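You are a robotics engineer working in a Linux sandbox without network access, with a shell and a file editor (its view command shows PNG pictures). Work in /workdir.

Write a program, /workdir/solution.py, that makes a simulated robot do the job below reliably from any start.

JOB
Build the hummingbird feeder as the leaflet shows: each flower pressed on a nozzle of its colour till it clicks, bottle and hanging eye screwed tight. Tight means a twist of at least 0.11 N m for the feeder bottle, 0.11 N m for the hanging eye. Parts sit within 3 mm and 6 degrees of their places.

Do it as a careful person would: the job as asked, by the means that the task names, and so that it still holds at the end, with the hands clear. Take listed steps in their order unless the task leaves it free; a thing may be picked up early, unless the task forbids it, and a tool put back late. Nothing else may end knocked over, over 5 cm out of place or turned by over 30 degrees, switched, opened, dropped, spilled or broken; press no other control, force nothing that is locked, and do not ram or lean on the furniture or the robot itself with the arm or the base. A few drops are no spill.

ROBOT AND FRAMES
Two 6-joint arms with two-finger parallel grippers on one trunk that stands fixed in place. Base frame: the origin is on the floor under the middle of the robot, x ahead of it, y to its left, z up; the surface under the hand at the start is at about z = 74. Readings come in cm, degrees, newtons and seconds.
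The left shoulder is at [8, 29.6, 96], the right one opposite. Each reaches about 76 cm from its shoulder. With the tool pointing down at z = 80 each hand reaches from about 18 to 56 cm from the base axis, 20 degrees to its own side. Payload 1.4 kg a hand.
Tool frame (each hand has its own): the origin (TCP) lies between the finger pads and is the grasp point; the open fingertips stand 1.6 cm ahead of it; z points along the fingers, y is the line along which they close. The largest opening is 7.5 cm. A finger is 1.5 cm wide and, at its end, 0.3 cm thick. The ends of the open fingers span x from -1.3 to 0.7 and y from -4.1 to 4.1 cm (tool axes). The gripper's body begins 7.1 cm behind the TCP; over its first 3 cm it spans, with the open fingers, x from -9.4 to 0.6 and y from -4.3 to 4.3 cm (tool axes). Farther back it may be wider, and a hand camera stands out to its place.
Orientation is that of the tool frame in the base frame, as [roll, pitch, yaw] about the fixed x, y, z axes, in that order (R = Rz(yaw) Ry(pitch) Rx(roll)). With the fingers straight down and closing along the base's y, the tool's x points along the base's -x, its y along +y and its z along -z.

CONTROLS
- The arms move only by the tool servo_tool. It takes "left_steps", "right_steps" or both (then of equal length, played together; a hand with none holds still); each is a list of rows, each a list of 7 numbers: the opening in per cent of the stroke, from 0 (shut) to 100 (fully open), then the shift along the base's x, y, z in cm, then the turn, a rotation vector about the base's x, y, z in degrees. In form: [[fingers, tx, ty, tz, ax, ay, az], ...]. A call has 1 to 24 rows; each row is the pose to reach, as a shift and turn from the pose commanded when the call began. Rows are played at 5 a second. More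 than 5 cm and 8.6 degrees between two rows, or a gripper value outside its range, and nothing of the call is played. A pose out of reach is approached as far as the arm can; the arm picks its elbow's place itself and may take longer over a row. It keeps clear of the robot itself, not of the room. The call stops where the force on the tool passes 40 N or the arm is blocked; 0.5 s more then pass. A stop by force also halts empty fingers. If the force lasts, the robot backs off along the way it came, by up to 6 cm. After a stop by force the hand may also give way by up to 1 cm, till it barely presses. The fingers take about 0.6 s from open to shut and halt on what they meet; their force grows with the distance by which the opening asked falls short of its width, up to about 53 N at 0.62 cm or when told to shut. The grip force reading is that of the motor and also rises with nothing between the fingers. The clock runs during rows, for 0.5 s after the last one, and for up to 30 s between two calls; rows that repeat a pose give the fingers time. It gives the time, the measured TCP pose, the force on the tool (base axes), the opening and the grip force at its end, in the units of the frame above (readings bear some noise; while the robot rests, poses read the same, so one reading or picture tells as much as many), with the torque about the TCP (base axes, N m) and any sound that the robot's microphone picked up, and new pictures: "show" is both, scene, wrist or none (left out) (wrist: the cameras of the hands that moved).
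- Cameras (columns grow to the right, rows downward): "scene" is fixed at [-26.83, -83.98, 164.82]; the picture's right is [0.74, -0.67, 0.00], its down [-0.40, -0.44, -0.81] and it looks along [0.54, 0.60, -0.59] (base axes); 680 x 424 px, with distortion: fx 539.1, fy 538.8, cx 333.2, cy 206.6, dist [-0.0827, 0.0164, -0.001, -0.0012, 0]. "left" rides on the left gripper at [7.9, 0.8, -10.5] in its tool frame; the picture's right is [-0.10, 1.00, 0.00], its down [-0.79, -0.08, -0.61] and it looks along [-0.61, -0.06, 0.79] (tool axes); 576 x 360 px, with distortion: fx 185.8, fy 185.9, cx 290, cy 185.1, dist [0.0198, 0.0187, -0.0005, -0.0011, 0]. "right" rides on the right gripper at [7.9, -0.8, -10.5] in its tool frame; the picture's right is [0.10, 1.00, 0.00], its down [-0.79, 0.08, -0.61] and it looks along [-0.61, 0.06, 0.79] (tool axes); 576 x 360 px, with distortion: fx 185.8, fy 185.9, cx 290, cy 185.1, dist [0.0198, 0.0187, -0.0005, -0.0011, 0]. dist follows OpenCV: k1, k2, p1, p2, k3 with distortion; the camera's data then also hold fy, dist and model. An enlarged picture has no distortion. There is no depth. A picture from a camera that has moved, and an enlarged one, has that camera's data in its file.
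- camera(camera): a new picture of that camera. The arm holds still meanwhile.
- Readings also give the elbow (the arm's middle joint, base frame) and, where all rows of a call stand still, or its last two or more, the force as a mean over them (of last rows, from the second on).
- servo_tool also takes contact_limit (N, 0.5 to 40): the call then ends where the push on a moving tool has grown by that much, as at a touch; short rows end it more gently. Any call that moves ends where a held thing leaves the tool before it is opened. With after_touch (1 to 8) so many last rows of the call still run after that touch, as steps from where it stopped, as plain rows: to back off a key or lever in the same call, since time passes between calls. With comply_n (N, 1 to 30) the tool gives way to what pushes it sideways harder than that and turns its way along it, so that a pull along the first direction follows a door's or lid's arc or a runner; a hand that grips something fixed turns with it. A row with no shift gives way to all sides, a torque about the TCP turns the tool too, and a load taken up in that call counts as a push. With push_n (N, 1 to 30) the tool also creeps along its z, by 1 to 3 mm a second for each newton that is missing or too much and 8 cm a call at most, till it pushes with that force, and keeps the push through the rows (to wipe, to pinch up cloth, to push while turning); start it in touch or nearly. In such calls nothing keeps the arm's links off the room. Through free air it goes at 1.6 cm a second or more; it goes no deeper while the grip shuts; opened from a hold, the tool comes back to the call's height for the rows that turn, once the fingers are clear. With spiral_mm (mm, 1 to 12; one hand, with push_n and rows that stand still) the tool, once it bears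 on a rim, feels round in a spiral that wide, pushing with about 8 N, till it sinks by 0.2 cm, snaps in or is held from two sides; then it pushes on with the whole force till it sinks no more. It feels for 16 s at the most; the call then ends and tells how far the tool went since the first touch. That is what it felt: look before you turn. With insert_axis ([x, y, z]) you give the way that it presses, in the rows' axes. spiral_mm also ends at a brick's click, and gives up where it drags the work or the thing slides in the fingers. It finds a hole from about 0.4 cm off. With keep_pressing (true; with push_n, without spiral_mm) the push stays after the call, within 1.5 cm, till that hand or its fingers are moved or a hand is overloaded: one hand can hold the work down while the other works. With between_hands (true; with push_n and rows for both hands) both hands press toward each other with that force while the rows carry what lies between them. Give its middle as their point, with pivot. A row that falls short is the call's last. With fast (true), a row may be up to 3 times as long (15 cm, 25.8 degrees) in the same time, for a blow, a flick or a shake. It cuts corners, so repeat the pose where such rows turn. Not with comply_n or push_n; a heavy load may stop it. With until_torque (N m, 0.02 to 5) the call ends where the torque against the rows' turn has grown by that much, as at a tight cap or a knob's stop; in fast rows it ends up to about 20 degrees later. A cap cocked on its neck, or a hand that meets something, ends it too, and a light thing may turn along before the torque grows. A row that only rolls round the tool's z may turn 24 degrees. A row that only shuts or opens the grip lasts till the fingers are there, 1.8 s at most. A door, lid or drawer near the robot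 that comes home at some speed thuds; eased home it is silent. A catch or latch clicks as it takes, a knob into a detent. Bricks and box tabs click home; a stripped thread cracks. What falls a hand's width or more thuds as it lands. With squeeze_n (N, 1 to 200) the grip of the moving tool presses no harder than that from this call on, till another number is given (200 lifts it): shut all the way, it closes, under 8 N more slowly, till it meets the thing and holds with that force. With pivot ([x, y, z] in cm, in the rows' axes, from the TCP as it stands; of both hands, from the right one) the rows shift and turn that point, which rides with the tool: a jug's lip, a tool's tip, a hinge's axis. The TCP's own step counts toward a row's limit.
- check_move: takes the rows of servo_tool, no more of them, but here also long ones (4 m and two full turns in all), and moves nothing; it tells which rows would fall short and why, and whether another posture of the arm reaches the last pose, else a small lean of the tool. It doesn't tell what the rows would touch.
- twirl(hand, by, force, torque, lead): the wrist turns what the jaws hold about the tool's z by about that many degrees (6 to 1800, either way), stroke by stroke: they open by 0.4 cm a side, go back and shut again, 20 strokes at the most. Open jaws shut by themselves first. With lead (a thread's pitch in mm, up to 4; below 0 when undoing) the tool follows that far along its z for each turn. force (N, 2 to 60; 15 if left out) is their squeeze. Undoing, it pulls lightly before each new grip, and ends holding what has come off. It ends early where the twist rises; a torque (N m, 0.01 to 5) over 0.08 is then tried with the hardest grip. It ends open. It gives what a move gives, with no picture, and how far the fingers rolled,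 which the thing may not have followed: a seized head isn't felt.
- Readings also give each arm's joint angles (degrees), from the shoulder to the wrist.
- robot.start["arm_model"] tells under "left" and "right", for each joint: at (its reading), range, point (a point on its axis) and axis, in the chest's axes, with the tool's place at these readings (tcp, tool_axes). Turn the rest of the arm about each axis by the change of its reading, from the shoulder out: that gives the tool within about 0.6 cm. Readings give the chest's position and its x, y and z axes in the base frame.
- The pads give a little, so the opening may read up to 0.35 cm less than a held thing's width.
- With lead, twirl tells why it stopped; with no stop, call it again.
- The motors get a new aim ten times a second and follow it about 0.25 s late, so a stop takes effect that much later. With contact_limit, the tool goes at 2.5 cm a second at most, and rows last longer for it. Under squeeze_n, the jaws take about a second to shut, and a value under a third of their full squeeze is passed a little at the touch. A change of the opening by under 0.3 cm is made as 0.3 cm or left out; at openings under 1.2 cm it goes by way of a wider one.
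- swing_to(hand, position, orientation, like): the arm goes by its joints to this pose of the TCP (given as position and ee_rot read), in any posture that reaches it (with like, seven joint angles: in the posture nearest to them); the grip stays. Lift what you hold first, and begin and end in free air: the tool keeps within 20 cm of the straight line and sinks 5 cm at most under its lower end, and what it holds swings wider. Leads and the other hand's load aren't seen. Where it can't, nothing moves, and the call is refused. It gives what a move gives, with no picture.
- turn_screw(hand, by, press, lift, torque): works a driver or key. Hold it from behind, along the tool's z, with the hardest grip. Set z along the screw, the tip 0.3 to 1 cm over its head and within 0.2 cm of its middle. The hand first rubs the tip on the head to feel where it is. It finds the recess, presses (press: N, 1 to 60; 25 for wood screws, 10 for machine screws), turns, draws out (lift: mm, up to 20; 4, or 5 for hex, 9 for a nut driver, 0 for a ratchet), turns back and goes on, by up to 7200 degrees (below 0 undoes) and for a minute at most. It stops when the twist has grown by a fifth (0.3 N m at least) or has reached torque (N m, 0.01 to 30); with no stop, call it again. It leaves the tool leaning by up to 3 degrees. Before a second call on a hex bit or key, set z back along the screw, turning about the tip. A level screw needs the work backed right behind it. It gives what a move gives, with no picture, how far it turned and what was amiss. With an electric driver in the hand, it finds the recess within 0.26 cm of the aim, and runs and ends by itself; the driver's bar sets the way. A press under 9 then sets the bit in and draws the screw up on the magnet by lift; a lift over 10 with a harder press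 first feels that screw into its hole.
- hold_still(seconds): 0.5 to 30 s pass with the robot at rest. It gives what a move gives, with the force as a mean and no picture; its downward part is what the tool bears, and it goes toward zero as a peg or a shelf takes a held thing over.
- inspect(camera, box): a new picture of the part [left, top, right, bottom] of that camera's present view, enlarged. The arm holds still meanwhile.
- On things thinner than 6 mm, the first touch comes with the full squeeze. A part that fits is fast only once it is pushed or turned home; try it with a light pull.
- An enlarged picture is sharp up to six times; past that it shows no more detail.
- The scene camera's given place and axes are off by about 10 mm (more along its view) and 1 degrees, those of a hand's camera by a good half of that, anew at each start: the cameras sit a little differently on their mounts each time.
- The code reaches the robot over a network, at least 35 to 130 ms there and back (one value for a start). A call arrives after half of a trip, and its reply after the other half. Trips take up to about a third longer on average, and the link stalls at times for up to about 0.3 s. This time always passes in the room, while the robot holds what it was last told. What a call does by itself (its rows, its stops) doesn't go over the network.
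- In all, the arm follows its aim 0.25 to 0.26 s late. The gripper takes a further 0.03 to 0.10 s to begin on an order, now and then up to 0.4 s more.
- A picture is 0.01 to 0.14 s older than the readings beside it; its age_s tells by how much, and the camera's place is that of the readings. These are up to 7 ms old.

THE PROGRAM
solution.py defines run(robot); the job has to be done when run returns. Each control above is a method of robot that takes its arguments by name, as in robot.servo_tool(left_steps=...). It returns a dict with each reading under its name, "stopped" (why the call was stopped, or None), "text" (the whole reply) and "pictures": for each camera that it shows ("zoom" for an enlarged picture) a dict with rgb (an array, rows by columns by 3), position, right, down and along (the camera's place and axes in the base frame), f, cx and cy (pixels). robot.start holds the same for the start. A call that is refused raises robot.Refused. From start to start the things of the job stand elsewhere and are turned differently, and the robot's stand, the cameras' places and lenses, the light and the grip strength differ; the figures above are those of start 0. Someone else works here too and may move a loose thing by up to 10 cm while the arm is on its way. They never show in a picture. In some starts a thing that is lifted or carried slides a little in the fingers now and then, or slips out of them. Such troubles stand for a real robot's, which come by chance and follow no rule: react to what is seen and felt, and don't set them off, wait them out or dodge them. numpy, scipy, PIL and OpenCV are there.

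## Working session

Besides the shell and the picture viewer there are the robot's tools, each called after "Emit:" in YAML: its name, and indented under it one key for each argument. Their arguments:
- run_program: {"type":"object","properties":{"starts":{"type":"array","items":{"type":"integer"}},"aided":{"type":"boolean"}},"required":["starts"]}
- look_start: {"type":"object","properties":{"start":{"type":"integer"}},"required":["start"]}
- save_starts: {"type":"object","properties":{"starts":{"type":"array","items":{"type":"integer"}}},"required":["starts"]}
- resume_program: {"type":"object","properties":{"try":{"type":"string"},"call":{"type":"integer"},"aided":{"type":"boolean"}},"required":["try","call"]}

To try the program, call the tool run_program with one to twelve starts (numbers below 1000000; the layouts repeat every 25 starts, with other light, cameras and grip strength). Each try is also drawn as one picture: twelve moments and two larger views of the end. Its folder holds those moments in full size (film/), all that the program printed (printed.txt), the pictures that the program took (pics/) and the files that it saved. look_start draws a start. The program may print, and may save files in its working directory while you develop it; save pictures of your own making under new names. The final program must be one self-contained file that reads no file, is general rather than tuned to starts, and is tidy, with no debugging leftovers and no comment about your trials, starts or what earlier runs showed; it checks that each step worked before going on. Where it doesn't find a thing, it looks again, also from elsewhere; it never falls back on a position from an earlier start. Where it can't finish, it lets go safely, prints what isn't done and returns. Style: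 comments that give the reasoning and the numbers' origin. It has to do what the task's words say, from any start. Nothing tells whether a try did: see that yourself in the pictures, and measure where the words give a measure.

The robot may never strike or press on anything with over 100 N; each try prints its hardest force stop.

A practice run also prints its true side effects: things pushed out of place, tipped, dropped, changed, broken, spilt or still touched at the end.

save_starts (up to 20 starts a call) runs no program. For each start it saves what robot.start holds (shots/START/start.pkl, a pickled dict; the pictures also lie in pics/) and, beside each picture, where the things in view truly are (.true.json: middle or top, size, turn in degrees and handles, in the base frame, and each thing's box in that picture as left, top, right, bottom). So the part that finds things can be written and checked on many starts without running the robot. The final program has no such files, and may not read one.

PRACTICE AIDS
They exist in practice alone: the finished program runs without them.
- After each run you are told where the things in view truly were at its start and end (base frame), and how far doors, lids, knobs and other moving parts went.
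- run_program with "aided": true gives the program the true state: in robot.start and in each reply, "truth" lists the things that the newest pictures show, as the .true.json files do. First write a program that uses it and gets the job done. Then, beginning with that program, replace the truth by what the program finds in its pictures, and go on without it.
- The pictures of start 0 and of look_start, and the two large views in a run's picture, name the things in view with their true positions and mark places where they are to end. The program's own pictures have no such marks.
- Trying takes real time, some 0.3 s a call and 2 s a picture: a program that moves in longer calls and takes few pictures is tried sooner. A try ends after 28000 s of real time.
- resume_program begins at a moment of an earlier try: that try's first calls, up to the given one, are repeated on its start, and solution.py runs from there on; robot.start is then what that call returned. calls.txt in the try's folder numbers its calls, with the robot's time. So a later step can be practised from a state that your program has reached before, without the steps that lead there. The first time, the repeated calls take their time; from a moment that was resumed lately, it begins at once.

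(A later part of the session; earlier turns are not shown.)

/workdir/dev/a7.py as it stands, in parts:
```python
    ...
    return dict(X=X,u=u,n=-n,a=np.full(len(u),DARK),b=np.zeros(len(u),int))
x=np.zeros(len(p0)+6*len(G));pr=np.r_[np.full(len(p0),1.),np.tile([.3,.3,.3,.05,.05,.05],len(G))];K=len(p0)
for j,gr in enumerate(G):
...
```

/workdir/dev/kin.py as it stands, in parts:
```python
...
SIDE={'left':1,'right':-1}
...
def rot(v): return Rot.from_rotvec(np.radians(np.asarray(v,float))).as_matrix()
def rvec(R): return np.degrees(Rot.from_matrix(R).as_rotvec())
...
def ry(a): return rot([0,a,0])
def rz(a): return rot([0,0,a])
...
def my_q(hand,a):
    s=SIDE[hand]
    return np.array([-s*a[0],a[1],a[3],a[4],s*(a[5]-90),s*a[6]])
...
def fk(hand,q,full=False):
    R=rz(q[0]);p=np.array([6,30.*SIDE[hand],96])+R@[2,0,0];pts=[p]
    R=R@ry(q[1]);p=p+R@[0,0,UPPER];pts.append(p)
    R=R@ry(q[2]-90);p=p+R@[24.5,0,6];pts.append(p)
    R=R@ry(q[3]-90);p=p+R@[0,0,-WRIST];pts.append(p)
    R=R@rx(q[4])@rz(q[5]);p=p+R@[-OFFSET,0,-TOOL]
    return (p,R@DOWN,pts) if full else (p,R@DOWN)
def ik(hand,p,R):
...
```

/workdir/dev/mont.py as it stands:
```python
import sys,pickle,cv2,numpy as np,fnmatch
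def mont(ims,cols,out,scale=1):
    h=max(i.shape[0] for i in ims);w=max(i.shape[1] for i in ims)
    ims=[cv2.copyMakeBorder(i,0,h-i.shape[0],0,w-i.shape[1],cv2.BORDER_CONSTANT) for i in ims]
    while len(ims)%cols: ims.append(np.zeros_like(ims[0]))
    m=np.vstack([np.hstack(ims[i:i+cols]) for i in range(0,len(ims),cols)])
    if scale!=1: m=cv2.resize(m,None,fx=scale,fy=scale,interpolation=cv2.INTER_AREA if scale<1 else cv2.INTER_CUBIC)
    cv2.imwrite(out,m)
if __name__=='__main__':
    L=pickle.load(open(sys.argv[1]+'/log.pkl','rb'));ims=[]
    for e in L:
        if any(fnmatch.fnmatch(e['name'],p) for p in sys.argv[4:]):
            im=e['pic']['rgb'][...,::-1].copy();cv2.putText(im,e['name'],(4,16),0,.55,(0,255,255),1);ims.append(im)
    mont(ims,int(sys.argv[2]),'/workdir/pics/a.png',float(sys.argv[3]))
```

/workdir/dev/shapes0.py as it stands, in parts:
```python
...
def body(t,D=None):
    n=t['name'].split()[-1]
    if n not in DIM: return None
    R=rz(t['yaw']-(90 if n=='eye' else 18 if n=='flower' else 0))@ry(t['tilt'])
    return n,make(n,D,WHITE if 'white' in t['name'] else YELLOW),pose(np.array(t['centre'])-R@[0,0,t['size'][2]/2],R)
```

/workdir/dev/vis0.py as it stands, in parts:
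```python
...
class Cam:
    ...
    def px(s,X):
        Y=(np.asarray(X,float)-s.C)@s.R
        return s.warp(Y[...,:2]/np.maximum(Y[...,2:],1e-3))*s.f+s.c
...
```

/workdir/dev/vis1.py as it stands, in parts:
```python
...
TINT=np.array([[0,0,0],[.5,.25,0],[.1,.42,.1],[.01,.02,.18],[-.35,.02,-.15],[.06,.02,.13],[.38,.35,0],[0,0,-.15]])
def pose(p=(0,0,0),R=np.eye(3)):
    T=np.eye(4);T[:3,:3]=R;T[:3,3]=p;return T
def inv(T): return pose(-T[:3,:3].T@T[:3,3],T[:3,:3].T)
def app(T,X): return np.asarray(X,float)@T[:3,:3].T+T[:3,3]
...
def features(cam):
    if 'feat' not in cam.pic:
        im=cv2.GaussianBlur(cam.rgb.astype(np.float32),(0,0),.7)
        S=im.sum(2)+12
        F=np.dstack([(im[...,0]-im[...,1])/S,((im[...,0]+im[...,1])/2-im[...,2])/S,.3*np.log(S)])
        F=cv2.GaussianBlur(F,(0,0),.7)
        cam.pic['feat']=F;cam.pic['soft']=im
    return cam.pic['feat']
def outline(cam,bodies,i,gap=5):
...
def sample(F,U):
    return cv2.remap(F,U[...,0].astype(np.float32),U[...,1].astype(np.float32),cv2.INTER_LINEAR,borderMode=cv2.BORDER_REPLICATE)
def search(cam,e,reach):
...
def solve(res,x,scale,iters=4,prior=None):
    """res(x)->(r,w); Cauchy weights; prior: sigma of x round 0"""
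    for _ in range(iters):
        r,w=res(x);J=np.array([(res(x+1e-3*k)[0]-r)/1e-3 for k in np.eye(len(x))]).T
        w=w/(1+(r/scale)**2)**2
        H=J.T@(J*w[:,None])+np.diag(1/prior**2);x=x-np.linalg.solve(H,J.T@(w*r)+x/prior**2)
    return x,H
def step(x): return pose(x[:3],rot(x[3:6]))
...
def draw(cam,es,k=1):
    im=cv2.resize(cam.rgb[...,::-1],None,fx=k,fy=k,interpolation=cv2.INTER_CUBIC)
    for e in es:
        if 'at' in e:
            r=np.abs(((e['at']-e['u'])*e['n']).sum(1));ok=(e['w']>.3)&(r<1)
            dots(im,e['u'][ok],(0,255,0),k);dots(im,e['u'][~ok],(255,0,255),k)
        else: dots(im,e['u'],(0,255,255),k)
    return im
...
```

View /workdir/pics/a.png

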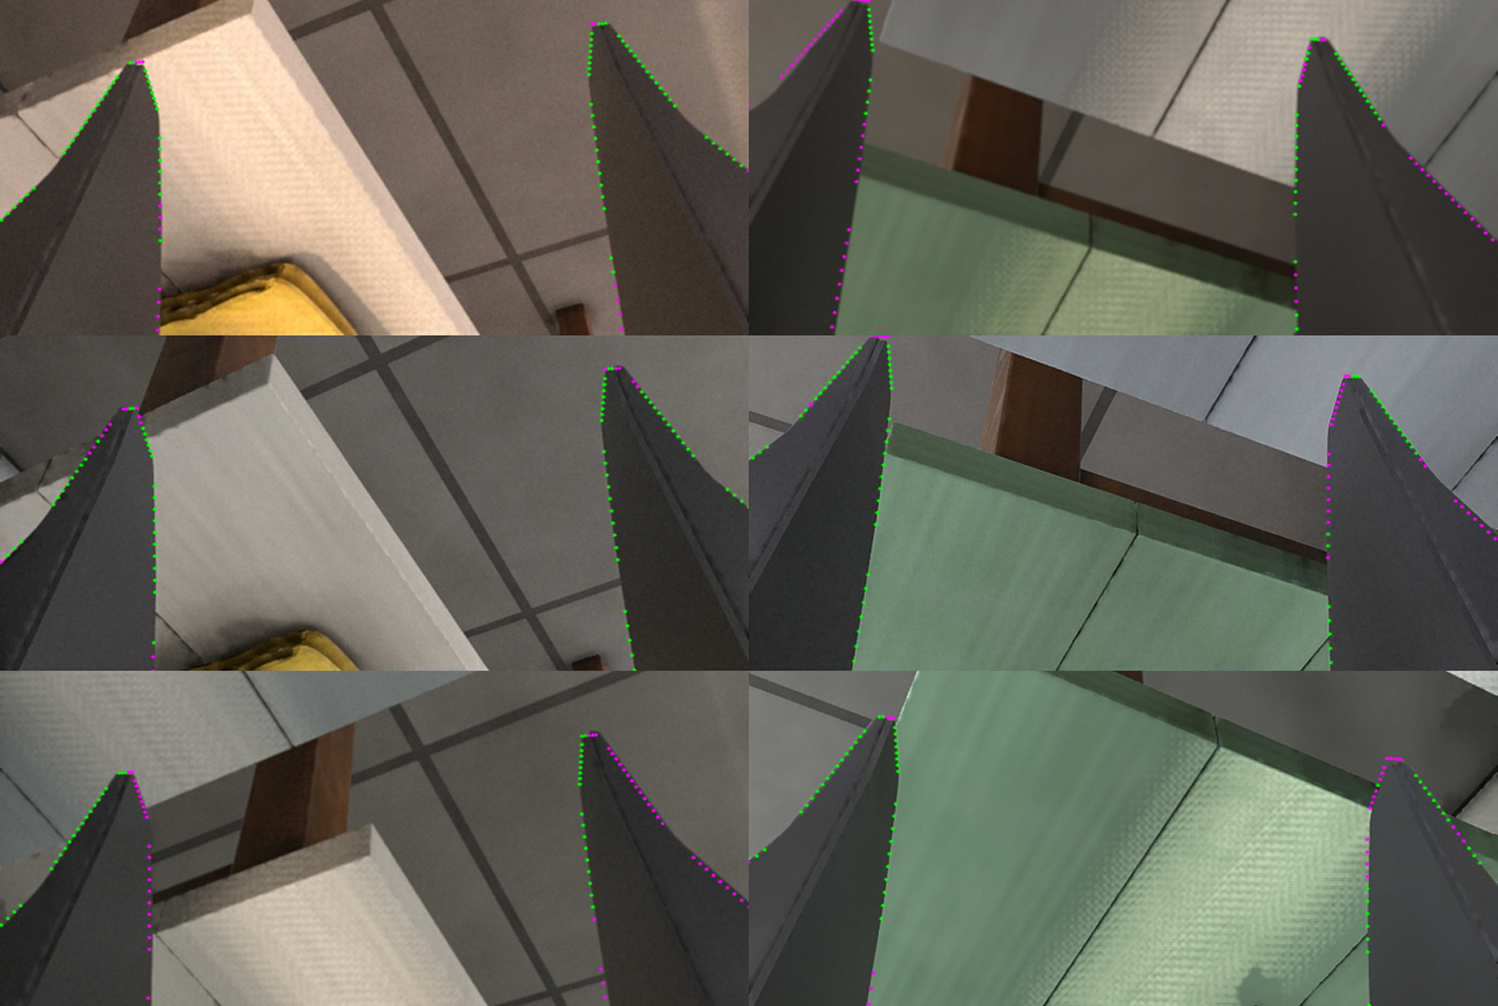

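```bash
cd /workdir/dev; sed -i 's/\[.3,.3,.3,.05,.05,.05\]/[.4,.4,.4,.5,.5,.5]/' a7.py; python3 a7.py | tail -8
cat >> vis1.py <<'EOF'
def hand_mask(cam,T,gap,grow=3):
    """pixels covered by the gripper at pose T"""
    m=np.zeros(cam.rgb.shape[:2],np.uint8);g=gap/2
    hulls=[[(x,y,z) for x in (.6,-9.4) for y in (-4.6,4.6) for z in (-5.6,-8.5)]]
    for s in (1,-1):
        cuts=[(1.55,.27,-.72),(-1.25,.78,-2.8),(-3.5,1.8,-4.2),(-5.6,3.3,-9.)]
        for a,b in zip(cuts,cuts[1:]):
            hulls.append([(x,s*(g+y),z) for z,t,xb in (a,b) for x,y in ((.5,0),(.5,t),(xb,0),(xb,t*.5))])
    for P in hulls:
        e=np.array(P,float);e=(e[:,None,None]+np.linspace(0,1,4)[:,None]*(e[None,:,None]-e[:,None,None])).reshape(-1,3)
        cv2.fillConvexPoly(m,cv2.convexHull(np.clip(cam.px(app(T,e)),-3000,3000).round().astype(np.int32)),1)
    return cv2.dilate(m,cv2.getStructuringElement(cv2.MORPH_ELLIPSE,(2*grow+1,2*grow+1)))>0
EOF
cat > a8.py <<'EOF'
from a3 import *
E=pickle.load(open('mounts.pkl','rb'));out=[];ims=[]
for s in (3,6,10):
  L=pickle.load(open(f'../runs/005_start{s}/log.pkl','rb'));truth=L[0]['truth']
  bs=[body(t) for t in truth if body(t)];B=[b[1:] for b in bs]
  for h in SIDE:
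    m=E[2*s+(h=='right')];last=np.zeros(6)
    for en in L:
        if en['name'][0]!=h[0] or not en['name'][1].isdigit(): continue
        st=en['state'];c=Cam(en['pic']);T=pose(st[h+'_position'],Rot.from_euler('xyz',st[h+'_ee_rot'],degrees=True).as_matrix())
        M=inv(T)@pose(c.C,c.R);M=pose(M[:3,3]+m[:3],rot(m[3:])@M[:3,:3])
        def cam(x):
            Q=pose(T[:3,3]+x[:3],rot(x[3:])@T[:3,:3])@M;return Cam(en['pic'],Q[:3,3],Q[:3,:3])
        en['pic']['hidden']=hand_mask(cam(np.zeros(6)),T,0)
        def look(x,reach):
            es=[outline(cam(x),[b],0,4) for b in B];e={k:np.concatenate([q[k] for q in es]) for k in ('u','n','a','b')}
            e['W']=np.vstack([app(b[1],q['X']) for b,q in zip(B,es)]);return search(cam(x),e,reach)
        e=look(np.zeros(6),1)
        if len(e['u'])<60: continue
        best=None;rng=np.random.default_rng(0);F=features(c);d=TINT[e['b']]-TINT[e['a']];d/=(d*d).sum(1,keepdims=True)
        def score(x):
            U=cam(x).px(e['W'])[:,None];n=2*e['n'][:,None]
            return np.tanh(np.einsum('nsk,nk->ns',sample(F,U+n)-sample(F,U-n),d)/.5).mean()
        C=[last]+list(last*.5+rng.normal(size=(600,6))*[.5,.5,.5,2.5,2.5,2.5]);C.sort(key=lambda x:-score(x))
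        res=[]
        for x in C[:5]:
            for reach in (8,6,4,3,2):
                e2=dict(e);e2['u']=cam(x).px(e['W']);search(cam(x),e2,reach)
                x,H=solve(lambda x:(((cam(x).px(e['W'])-e2['at'])*e['n']).sum(1),e2['w']*.1),x,reach/2,3,np.array([1,1,1,4,4,4.]))
            res.append(x)
        x=max(res,key=score)
        for reach in (2,2):
            e2=look(x,reach);x,H=solve(lambda x:(((cam(x).px(e2['W'])-e2['at'])*e2['n']).sum(1),e2['w']*.3),x,.8,3,np.array([1,1,1,4,4,4.]))
        e2=look(x,2);r=((e2['at']-e2['u'])*e2['n']).sum(1);inl=np.mean((abs(r)<1)&(e2['w']>.3))
        q=my_q(h,st[h+'_joint angles']);Tt=pose(T[:3,3]+x[:3],rot(x[3:])@T[:3,:3]);q2=ik(h,Tt[:3,3],Tt[:3,:3])
        sg=np.sqrt(np.diag(np.linalg.inv(H)))
        if s==6: print(s,h[0],q.round(0),x,len(r),round(inl,2),sg[[2,3]],None if q2 is None else q2-q)
        if inl>.6: last=x
        out.append(dict(s=s,h=h,q=q,x=x,H=H,inl=inl,n=len(r),T=T,M=M,F=st[h+'_force']))
        if s==6 and h=='left' and len(ims)<4: im=draw(cam(x),[e2]);im[en['pic']['hidden']]//=2;ims.append(im)
pickle.dump(out,open('cal.pkl','wb'));mont(ims,2,'../pics/a.png',1.2)
EOF
time python3 a8.py
```

```text
0.92 0.58 0.93 0.9 0.87 0.96 0.82 0.75 0.74 0.81 0.78 0.86 0.8 0.67 0.8 0.75 0.89 0.9 0.88 0.87 0.69 0.66 0.86 0.75 {'zt': 1.476, 'xf': 0.461, 'y0': 0.266, 'zk': -1.238, 'yk': 0.75, 'y2': 1.696, 'xb': -0.695, 'x1': -2.32, 'x2': -3.793}
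[-0.    0.06 -0.03 -0.08  0.06 -0.01] [0.38 0.37 0.41 0.25 0.25 0.17] [0.93 0.88 1.12 0.76 0.75 0.39]
[[ 0.16  0.13 -0.23 -0.01  0.16  0.2 ]
 [ 0.15  0.38 -0.57 -0.76 -0.19  0.09]
 [ 0.18  0.07  0.41 -0.12 -0.75 -0.03]
 [-0.41  0.11 -0.25 -0.47  0.7   0.09]
 [ 0.63  0.33  0.16 -0.11  0.01  0.32]
 [-0.29 -0.34  1.12  0.2   0.44 -0.26]]
6 l [  2.  -2. 130.  12.   1. -15.] [-0.31  0.04 -0.54  1.24  0.86 -0.71] 425 0.78 [0.09 0.12] [-0.34  0.3   0.7  -0.26  0.73 -1.08]
6 l [-40.  15. 105.  20.   0.  -0.] [ 0.44  0.37 -0.57  3.1  -0.38  0.18] 390 0.79 [0.08 0.14] [-0.28  1.69 -1.7   1.71  2.35 -1.34]
6 l [11. 21. 99. 40. -2. 80.] [-0.15 -0.13 -0.62  0.33  1.75 -1.32] 158 0.75 [0.06 0.91] [-0.28  1.52 -1.37  1.56  0.36 -1.18]
6 l [-10. -35. 133.  42.  -5.  29.] [-0.12  0.35 -0.78  2.21  0.15 -0.01] 474 0.79 [0.12 0.14] [-0.8  -0.03  1.23 -0.59  2.14 -0.77]
6 l [ -4.  -5. 129.  37.  -0.   1.] [-0.24  0.09 -0.27  1.54  0.65 -1.01] 435 0.74 [0.1  0.13] [-0.73  0.4   0.21  0.25  1.31 -0.79]
6 l [-10.   3. 106.  51.  -0.   0.] [-0.05  0.31 -0.21  1.9   0.7  -0.71] 501 0.82 [0.1  0.12] [-0.42  0.71 -0.49  0.7   1.48 -0.97]
6 l [-18.   5. 115.  41. -23. -58.] [ 0.32  0.58 -0.22  1.79  0.4  -0.74] 322 0.73 [0.17 0.26] [ 0.43  1.29 -1.44  1.61  1.18 -1.67]
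6 l [-10.  50.  50.  79.  -0.  -0.] [ 0.14 -0.07  0.    1.57  0.92 -1.73] 425 0.76 [0.05 0.08] [-0.7   2.38 -4.05  2.85  1.37 -1.03]
6 l [-2. 36. 60. 84. -0. -0.] [ 0.13  0.01 -0.03  1.23  0.99 -1.65] 400 0.81 [0.1  0.14] [-0.64  1.66 -2.43  1.81  1.19 -1.1 ]
6 l [-37.  21.  91.  68.  14. 103.] [ 0.19  0.22 -0.44  2.92  0.09 -0.99] 374 0.82 [0.18 0.35] [-0.58  1.86 -1.67  1.57  2.23 -0.31]
6 l [-15.  11.  97.  33.   0.   0.] [ 0.21  0.05 -0.32  2.51  1.35 -0.58] 289 0.86 [0.11 0.16] [-0.67  2.02 -2.57  2.48  1.76 -1.25]
6 l [-23.  11.  94.  75.   0.  52.] [ 0.15  0.24 -0.19  2.23  0.13 -1.21] 423 0.77 [0.09 0.17] [-0.66  1.15 -1.09  0.96  2.05 -0.52]
6 l [-13.  49.  51.  62. -18.  43.] [-0.15 -0.11 -0.53  2.37  0.35 -1.08] 380 0.76 [0.05 0.12] [-0.78  1.49 -2.24  1.95  2.01 -0.9 ]
6 l [  0.  13. 101.  66.  -0.  25.] [-0.18  0.21 -0.18  0.61  0.69 -1.76] 341 0.82 [0.16 0.32] [-0.18  0.32  0.09  0.16  0.63 -1.68]
6 l [-28.  -6. 114.  33.  -9.  -3.] [ 0.54  0.42 -0.47  2.74  0.32 -0.15] 503 0.75 [0.11 0.15] [ 0.01  2.   -1.72  1.5   1.6  -1.56]
6 l [ -33.    3.  113.   44.  -10. -104.] [ 0.21  0.03 -0.4   2.65 -0.41 -0.85] 343 0.75 [0.22 0.29] [-0.74  1.38 -0.87  0.68  2.26 -0.89]
6 l [-31.  18.  92.  50.  -0.  -0.] [ 0.23  0.22 -0.28  2.52  0.09 -1.14] 564 0.71 [0.08 0.14] [-0.4   1.51 -1.55  1.52  1.7  -1.39]
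6 l [  5.  17.  89.  56. -14.  -5.] [-0.15 -0.01 -0.39  1.5   0.9  -1.03] 476 0.78 [0.09 0.12] [-0.68  0.68 -0.16  0.54  1.32 -0.88]
6 l [ 25.   9. 107.  71. -22.   6.] [-0.12 -0.26 -0.16  0.85  0.62 -1.73] 429 0.77 [0.14 0.13] [-1.26  0.27 -0.16  0.31  1.09 -0.4 ]
6 l [-11.  33.  78.  69.  -0.  93.] [ 0.11  0.13 -0.5   2.23  1.01 -1.23] 289 0.84 [0.12 0.45] [-0.56  1.91 -2.28  1.75  2.   -0.64]
6 l [-47. -10. 142.   9.   5. -46.] [ 0.53  0.41 -0.33  2.96 -0.87 -0.4 ] 161 0.88 [0.32 0.47] [ 0.22  1.66 -0.69  0.47  1.74 -2.06]
6 l [-18.  34.  65.  80.   0. -96.] [ 0.53  0.08 -0.23  1.17  1.28 -1.87] 441 0.77 [0.06 0.14] [ 0.09  2.76 -3.8   2.53  0.76 -1.96]
6 l [ 12.  -5. 130.  57.  -7.  84.] [-0.55 -0.19 -0.72  0.76  0.02 -2.  ] 148 0.73 [0.23 0.27] [-0.86 -0.29  1.83 -1.55  0.84 -1.03]
6 l [-45.  12. 103.  64.  -0. -84.] [ 0.6   0.1  -0.3   2.15 -0.63 -1.45] 296 0.81 [0.2 0.2] [-0.21  1.65 -0.89  0.37  1.99 -1.22]
6 l [-57.  12. 104.  45.   2. -83.] [ 0.66  0.32 -0.59  2.75 -1.03 -1.19] 293 0.88 [0.16 0.23] [ 0.29  1.67 -0.77  0.64  1.75 -2.2 ]
6 l [-24. -14. 130.  25.   0.  -1.] [ 0.07  0.2  -0.5   2.61  0.08 -0.36] 538 0.7 [0.1  0.15] [-0.9   1.14 -0.18  0.26  2.09 -1.05]
6 r [ 42. -15. 143.  12.  -0.  -0.] [ 0.06 -0.24 -0.22 -0.46  0.12 -0.85] 420 0.73 [0.13 0.14] [-0.09  0.21  0.22 -0.03 -0.7  -0.42]
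6 r [17. 20. 82. 79. 12.  5.] [-0.02  0.13  0.12 -0.9  -0.08 -1.23] 573 0.72 [0.07 0.11] [ 0.47  0.03 -0.35  0.17 -0.9  -1.73]
6 r [ -3.  44.  59.  77.   0. -61.] [ 0.17  0.17  0.11  0.41  0.08 -1.48] 145 0.81 [0.19 1.19] [ 0.04  0.26 -0.67  0.43  0.43 -1.52]
6 r [ 24.   2. 116.  22.  -0.  -0.] [-0.09 -0.03 -0.17  0.09  0.27 -1.07] 543 0.75 [0.07 0.09] [ 0.14  0.02  0.39 -0.19 -0.6  -1.02]
6 r [ 40.  43.  54.  83.   0. -24.] [ 0.07 -0.08 -0.26 -0.69 -0.42 -1.27] 556 0.78 [0.07 0.1 ] [ 0.06  0.02  0.61 -0.4  -0.71 -1.23]
6 r [16. 29. 79. 72. -0. -0.] [ 0.01  0.17  0.13 -0.63  0.09 -1.29] 653 0.75 [0.05 0.08] [ 0.35  0.42 -0.92  0.79 -0.65 -1.65]
6 r [31. 37. 71. 33. -1. 23.] [-0.29  0.11 -0.37 -0.37  0.09 -1.27] 346 0.79 [0.22 0.31] [ 0.54 -0.07  0.76 -0.44 -1.33 -1.26]
6 r [ 10.  10. 106.  44.   1. -39.] [-0.22  0.34  0.14  0.03  0.06 -1.17] 447 0.83 [0.04 0.12] [ 0.76 -0.47  0.3   0.24 -0.62 -1.76]
6 r [38. 28. 76. 76.  0. -0.] [ 0.21  0.09 -0.06 -0.99  0.03 -1.75] 341 0.78 [0.13 0.2 ] [ 0.03  1.21 -1.46  0.98 -0.76 -1.78]
6 r [ 63.  23.  95.  47. -25. -10.] [-0.01 -0.48 -0.36 -0.28 -0.33 -0.64] 296 0.81 [0.12 0.18] [-0.14 -0.4   1.53 -0.84 -0.47 -0.32]
6 r [-1. 33. 78. 69.  2.  1.] [-0.    0.16  0.25 -0.53 -0.15 -1.41] 572 0.78 [0.06 0.14] [ 0.33 -0.35 -0.11  0.27 -0.53 -1.63]
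6 r [ 19.   9. 102.  70. -13. -22.] [ 0.14  0.15  0.03 -0.13 -0.52 -1.5 ] 549 0.73 [0.11 0.17] [ 0.13  0.27 -0.41  0.16 -0.33 -1.67]
6 r [ -7.   9. 111.  60.  -0. -26.] [ 0.01  0.43  0.37 -0.36  0.1  -1.64] 240 0.81 [0.15 0.35] [ 0.85 -0.41 -0.4   0.84 -0.41 -2.48]
6 r [ 59.  -5. 118.  29. -16.  -6.] [ 0.04 -0.28 -0.5  -0.3   0.09 -0.68] 447 0.79 [0.21 0.21] [-0.12  0.05  0.98 -0.61 -0.45 -0.41]
6 r [ 0. 19. 85. 56. -2. 44.] [ 0.02  0.15  0.13 -0.02  0.33 -1.36] 583 0.67 [0.09 0.11] [ 0.28  0.5  -1.08  0.91 -0.49 -1.54]
6 r [-0. 28. 67. 65. -0.  0.] [-0.02  0.24  0.22  0.26  0.47 -1.12] 317 0.85 [0.1  0.15] [ 0.27  0.59 -1.44  1.43 -0.23 -1.41]
6 r [24. 25. 86. 69.  0.  0.] [ 0.08  0.08  0.09 -0.83  0.19 -1.45] 517 0.77 [0.05 0.08] [ 0.13  0.65 -1.07  0.93 -0.68 -1.68]
6 r [25. 13. 99. 49.  0. -0.] [ 0.02  0.01 -0.08 -0.35  0.13 -1.29] 730 0.77 [0.08 0.09] [ 0.18  0.35 -0.21  0.13 -0.73 -1.31]
6 r [18. 28. 77. 74. -0. -0.] [ 0.04  0.18  0.15 -0.53  0.01 -1.19] 647 0.75 [0.06 0.09] [ 0.35  0.44 -0.88  0.73 -0.5  -1.44]
6 r [ 49.  -5. 111.  55.  -3.  99.] [ 0.11 -0.23 -0.21 -0.51 -0.59 -1.41] 464 0.89 [0.18 0.18] [ 0.27  0.16  0.56 -0.56 -1.24 -1.32]
6 r [ 11. -14. 142.  14.  -6.  87.] [-0.13 -0.26  0.13  0.85 -0.09 -1.05] 209 0.78 [0.1 0.4] [-0.58 -0.52 -0.06  0.39  0.29 -0.88]
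6 r [  5.  10. 106.  64.  -0.   1.] [-0.07  0.24  0.24 -0.58 -0.47 -1.22] 616 0.72 [0.09 0.11] [ 0.58 -0.59  0.08  0.01 -0.63 -1.8 ]
6 r [21. 42. 66. 71.  0.  0.] [ 0.04  0.01 -0.05 -0.56 -0.22 -1.51] 609 0.83 [0.05 0.07] [ 0.03  0.21 -0.16  0.06 -0.62 -1.63]
6 r [  9.  14. 105.  61.  -0.   0.] [-0.14  0.24  0.18 -0.62 -0.34 -1.31] 622 0.73 [0.07 0.1 ] [ 0.62 -0.55  0.18  0.15 -0.65 -1.94]
6 r [ 21. -19. 134.  26.   0.  -0.] [ 0.04 -0.03 -0.04  0.19  0.34 -1.  ] 627 0.72 [0.12 0.09] [ 0.09  0.34 -0.25  0.15 -0.49 -0.95]
6 r [30. 12. 92. 76.  0. -4.] [-0.02  0.1   0.06 -0.74 -0.27 -1.52] 468 0.75 [0.08 0.11] [ 0.41  0.16 -0.36  0.33 -0.81 -1.93]
real	0m28.563s
user	0m28.594s
sys	0m0.160s
```

View /workdir/pics/a.png

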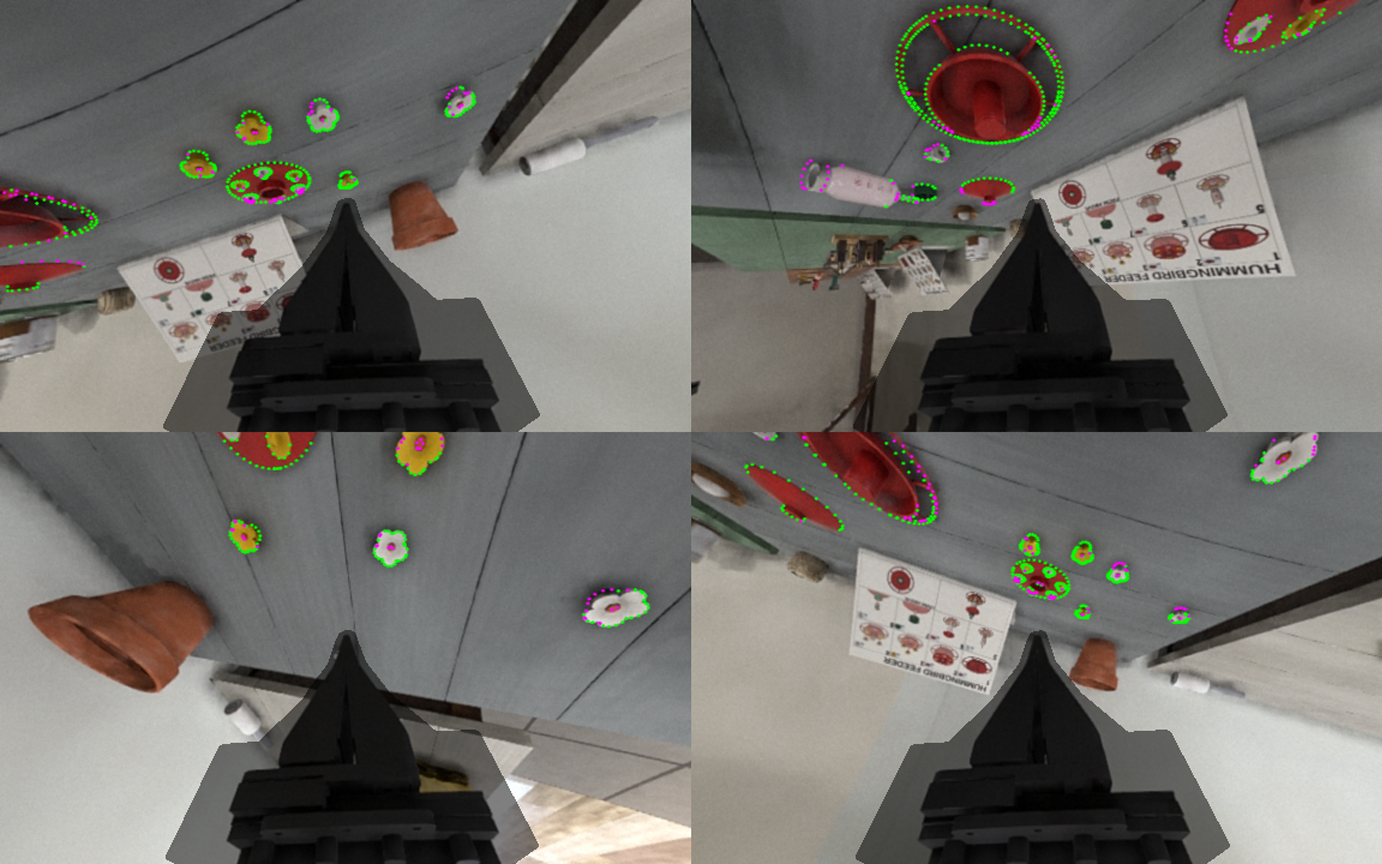

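```bash
cd /workdir/dev; cat > a9.py <<'EOF'
from a3 import *
from scipy.optimize import least_squares
O=pickle.load(open('cal.pkl','rb'))
def torques(h,q):
    p,R,pts=fk(h,q,True);R1=rz(q[0]);ax=R1@[0,1,0];R4=R1@ry(q[1]+q[2]+q[3]-180)
    hand=p+R@[-4.4,0,-9.5];camm=p+R@[3,0,-10.5]
    m=[((pts[0]+pts[1])/2,1.2),((pts[1]+pts[2])/2,1.0),(pts[3],.5),(hand,.7)]
    f=lambda o,a,ms:sum(np.cross(c-o,[0,0,-9.8*k])@a for c,k in ms)/100
    return np.array([0,f(pts[0],ax,m),f(pts[1],ax,m[1:]),f(pts[2],ax,m[2:]),f(pts[3],R4@[1,0,0],m[3:]),f(pts[3],-R[:,2],[(camm,.1)])])
for s in (3,6,10):
  for h in SIDE:
    D=[o for o in O if o['s']==s and o['h']==h and o['inl']>.62 and o['n']>200]
    for o in D: o['q']=ik(h,o['T'][:3,3],o['T'][:3,:3]);o['tau']=torques(h,o['q'])
    def run(use):
        pr=np.r_[[2]*6,[.15]*3,[.6]*3,[1]*6,[1]*6]*np.repeat(use,6)+1e-6
        def err(x,o):
            q=o['q']+x[:6]+x[12:18]*o['tau']+x[18:24]*np.tanh(o['tau']/[1,.5,.5,.1,.1,.02]);T=pose(*fk(h,q))@step(x[6:12])
            return np.r_[T[:3,3]-o['T'][:3,3],rvec(T[:3,:3]@o['T'][:3,:3].T)]-o['x']
        Ls=[np.linalg.cholesky(np.linalg.inv(np.linalg.inv(o['H'])+np.diag([.05]*3+[.1]*3)**2)).T for o in D]
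        r=least_squares(lambda x:np.r_[np.concatenate([l@err(x,o) for l,o in zip(Ls,D)]),x/pr],np.zeros(24),x_scale=pr,loss='soft_l1')
        e=np.array([err(r.x,o) for o in D]);print(s,h[0],use,'cost %.0f'%r.cost,len(D),'rms',np.sqrt((e**2).mean(0)),*[r.x[6*i:6*i+6] for i in range(4) if use[i]])
    print('raw',np.array([o['x'] for o in D]).mean(0),np.array([o['x'] for o in D]).std(0))
    for use in ((1,1,0,0),(1,1,1,0),(1,1,1,1)): run(use)
EOF
python3 a9.py
```

```text
raw [-0.27  0.05 -0.16 -0.45 -1.42  0.12] [0.12 0.13 0.14 0.32 0.41 0.25]
3 l (1, 1, 0, 0) cost 131 25 rms [0.24 0.16 0.19 0.48 0.66 0.27] [ 0.11 -0.9   1.62 -1.8  -0.31 -0.08] [ 0.16  0.06 -0.14 -0.09 -0.21 -0.06]
3 l (1, 1, 1, 0) cost 102 25 rms [0.18 0.16 0.17 0.49 0.56 0.26] [ 0.13 -2.13  1.47 -1.82 -0.32 -0.1 ] [ 0.1   0.07  0.04 -0.1  -0.07 -0.07] [0.   0.11 0.12 0.15 0.43 0.2 ]
3 l (1, 1, 1, 1) cost 101 25 rms [0.18 0.16 0.16 0.5  0.56 0.26] [ 0.14 -1.49  1.3  -1.81 -0.33 -0.1 ] [ 0.12  0.07  0.05 -0.1  -0.1  -0.07] [ 0.    0.11  0.09  0.17 -0.25 -0.03] [ 0.   -0.65  0.28  0.02  0.13  0.09]
raw [ 0.01 -0.32 -0.45 -1.7   3.16 -1.31] [0.21 0.53 0.63 1.5  0.66 0.38]
3 r (1, 1, 0, 0) cost 372 24 rms [0.27 0.54 0.52 0.6  0.45 0.38] [-1.15  2.96 -2.06  3.09 -0.19 -0.35] [-0.28  0.3  -0.55 -0.02 -0.24 -0.14]
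3 r (1, 1, 1, 0) cost 289 24 rms [0.16 0.52 0.28 0.59 0.47 0.36] [-1.01  4.69 -7.57  4.06  0.08 -0.4 ] [-0.01  0.14 -0.07  0.19 -0.15 -0.09] [-0.   -0.2   0.93 -0.09 -1.78 -0.32]
3 r (1, 1, 1, 1) cost 283 24 rms [0.17 0.5  0.28 0.57 0.46 0.34] [-1.    4.1  -6.96  3.93  0.   -0.45] [-0.01  0.17 -0.08  0.16 -0.07 -0.1 ] [ 0.   -0.2   0.95 -0.8  -1.66  0.03] [-0.    0.5  -0.55  0.52 -0.11 -0.28]
raw [ 0.14  0.15 -0.35  2.02  0.4  -1.  ] [0.27 0.19 0.19 0.68 0.6  0.56]
6 l (1, 1, 0, 0) cost 195 23 rms [0.21 0.24 0.23 0.46 0.33 0.26] [-0.22  1.35 -0.94  0.84  1.57 -1.13] [ 0.13 -0.1  -0.15  0.17 -0.18  0.2 ]
6 l (1, 1, 1, 0) cost 180 23 rms [0.19 0.24 0.18 0.43 0.42 0.26] [-0.24  1.86 -2.62  1.26  1.56 -1.15] [ 0.1  -0.05 -0.02  0.15 -0.25  0.16] [-0.   -0.07  0.28 -0.03 -0.47  0.2 ]
6 l (1, 1, 1, 1) cost 179 23 rms [0.19 0.24 0.18 0.43 0.43 0.26] [-0.24  1.64 -2.27  1.26  1.56 -1.14] [ 0.11 -0.05 -0.02  0.15 -0.26  0.15] [-0.   -0.07  0.29 -0.09 -0.65  0.03] [-0.    0.25 -0.4   0.04  0.04  0.08]
raw [-0.    0.05 -0.   -0.36 -0.05 -1.25] [0.11 0.21 0.22 0.41 0.28 0.26]
6 r (1, 1, 0, 0) cost 139 25 rms [0.14 0.22 0.21 0.26 0.43 0.27] [-0.12  0.96 -0.65  0.   -0.33 -1.11] [ 0.14  0.06 -0.41  0.09  0.12  0.02]
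6 r (1, 1, 1, 0) cost 127 25 rms [0.13 0.2  0.2  0.26 0.37 0.28] [-0.07  0.14 -1.37  0.22 -0.25 -1.14] [ 0.08  0.04 -0.07  0.22  0.25  0.05] [ 0.    0.03  0.18  0.44  0.23 -0.05]
6 r (1, 1, 1, 1) cost 126 25 rms [0.13 0.2  0.2  0.25 0.37 0.28] [-0.07  0.1  -1.18  0.2  -0.27 -1.15] [ 0.07  0.04 -0.06  0.2   0.26  0.04] [-0.    0.03  0.2   0.18 -0.14 -0.03] [ 0.    0.02 -0.26  0.18  0.06 -0.03]
raw [-0.06  0.25 -0.3   0.35  0.66 -0.18] [0.19 0.26 0.22 0.64 0.26 0.23]
10 l (1, 1, 0, 0) cost 167 23 rms [0.13 0.25 0.18 0.32 0.27 0.24] [ 0.44  0.99 -0.71  0.8   0.   -0.5 ] [ 0.28 -0.07 -0.12  0.27 -0.25  0.13]
10 l (1, 1, 1, 0) cost 154 23 rms [0.1  0.24 0.13 0.32 0.28 0.25] [ 0.36  1.24 -2.12  0.86  0.05 -0.49] [ 0.23 -0.02 -0.08  0.23 -0.3   0.07] [ 0.   -0.04  0.31 -0.05 -1.25  0.13]
10 l (1, 1, 1, 1) cost 153 23 rms [0.1  0.24 0.13 0.32 0.27 0.25] [ 0.36  0.92 -1.76  0.82  0.04 -0.5 ] [ 0.23 -0.02 -0.1   0.21 -0.3   0.06] [-0.   -0.04  0.31 -0.1  -0.13  0.04] [ 0.    0.36 -0.35  0.03 -0.24  0.04]
raw [-0.18  0.23 -0.01  0.39  0.08  0.81] [0.1  0.17 0.24 0.4  0.34 0.35]
10 r (1, 1, 0, 0) cost 93 25 rms [0.15 0.13 0.2  0.21 0.35 0.23] [-0.45  0.62 -0.22 -0.03  1.21  0.87] [ 0.11  0.22 -0.29  0.3  -0.33 -0.24]
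10 r (1, 1, 1, 0) cost 79 25 rms [0.14 0.12 0.2  0.2  0.27 0.23] [-0.41 -0.21 -0.66  0.29  1.23  0.84] [ 0.05  0.2   0.05  0.37 -0.2  -0.23] [-0.    0.05  0.08  0.55  0.87 -0.03]
10 r (1, 1, 1, 1) cost 77 25 rms [0.14 0.12 0.2  0.19 0.28 0.23] [-0.43 -0.14 -0.5   0.26  1.23  0.85] [ 0.06  0.21  0.04  0.38 -0.18 -0.24] [ 0.    0.04  0.07  0.36 -0.26 -0.07] [-0.   -0.03 -0.12  0.14  0.24  0.01]
```

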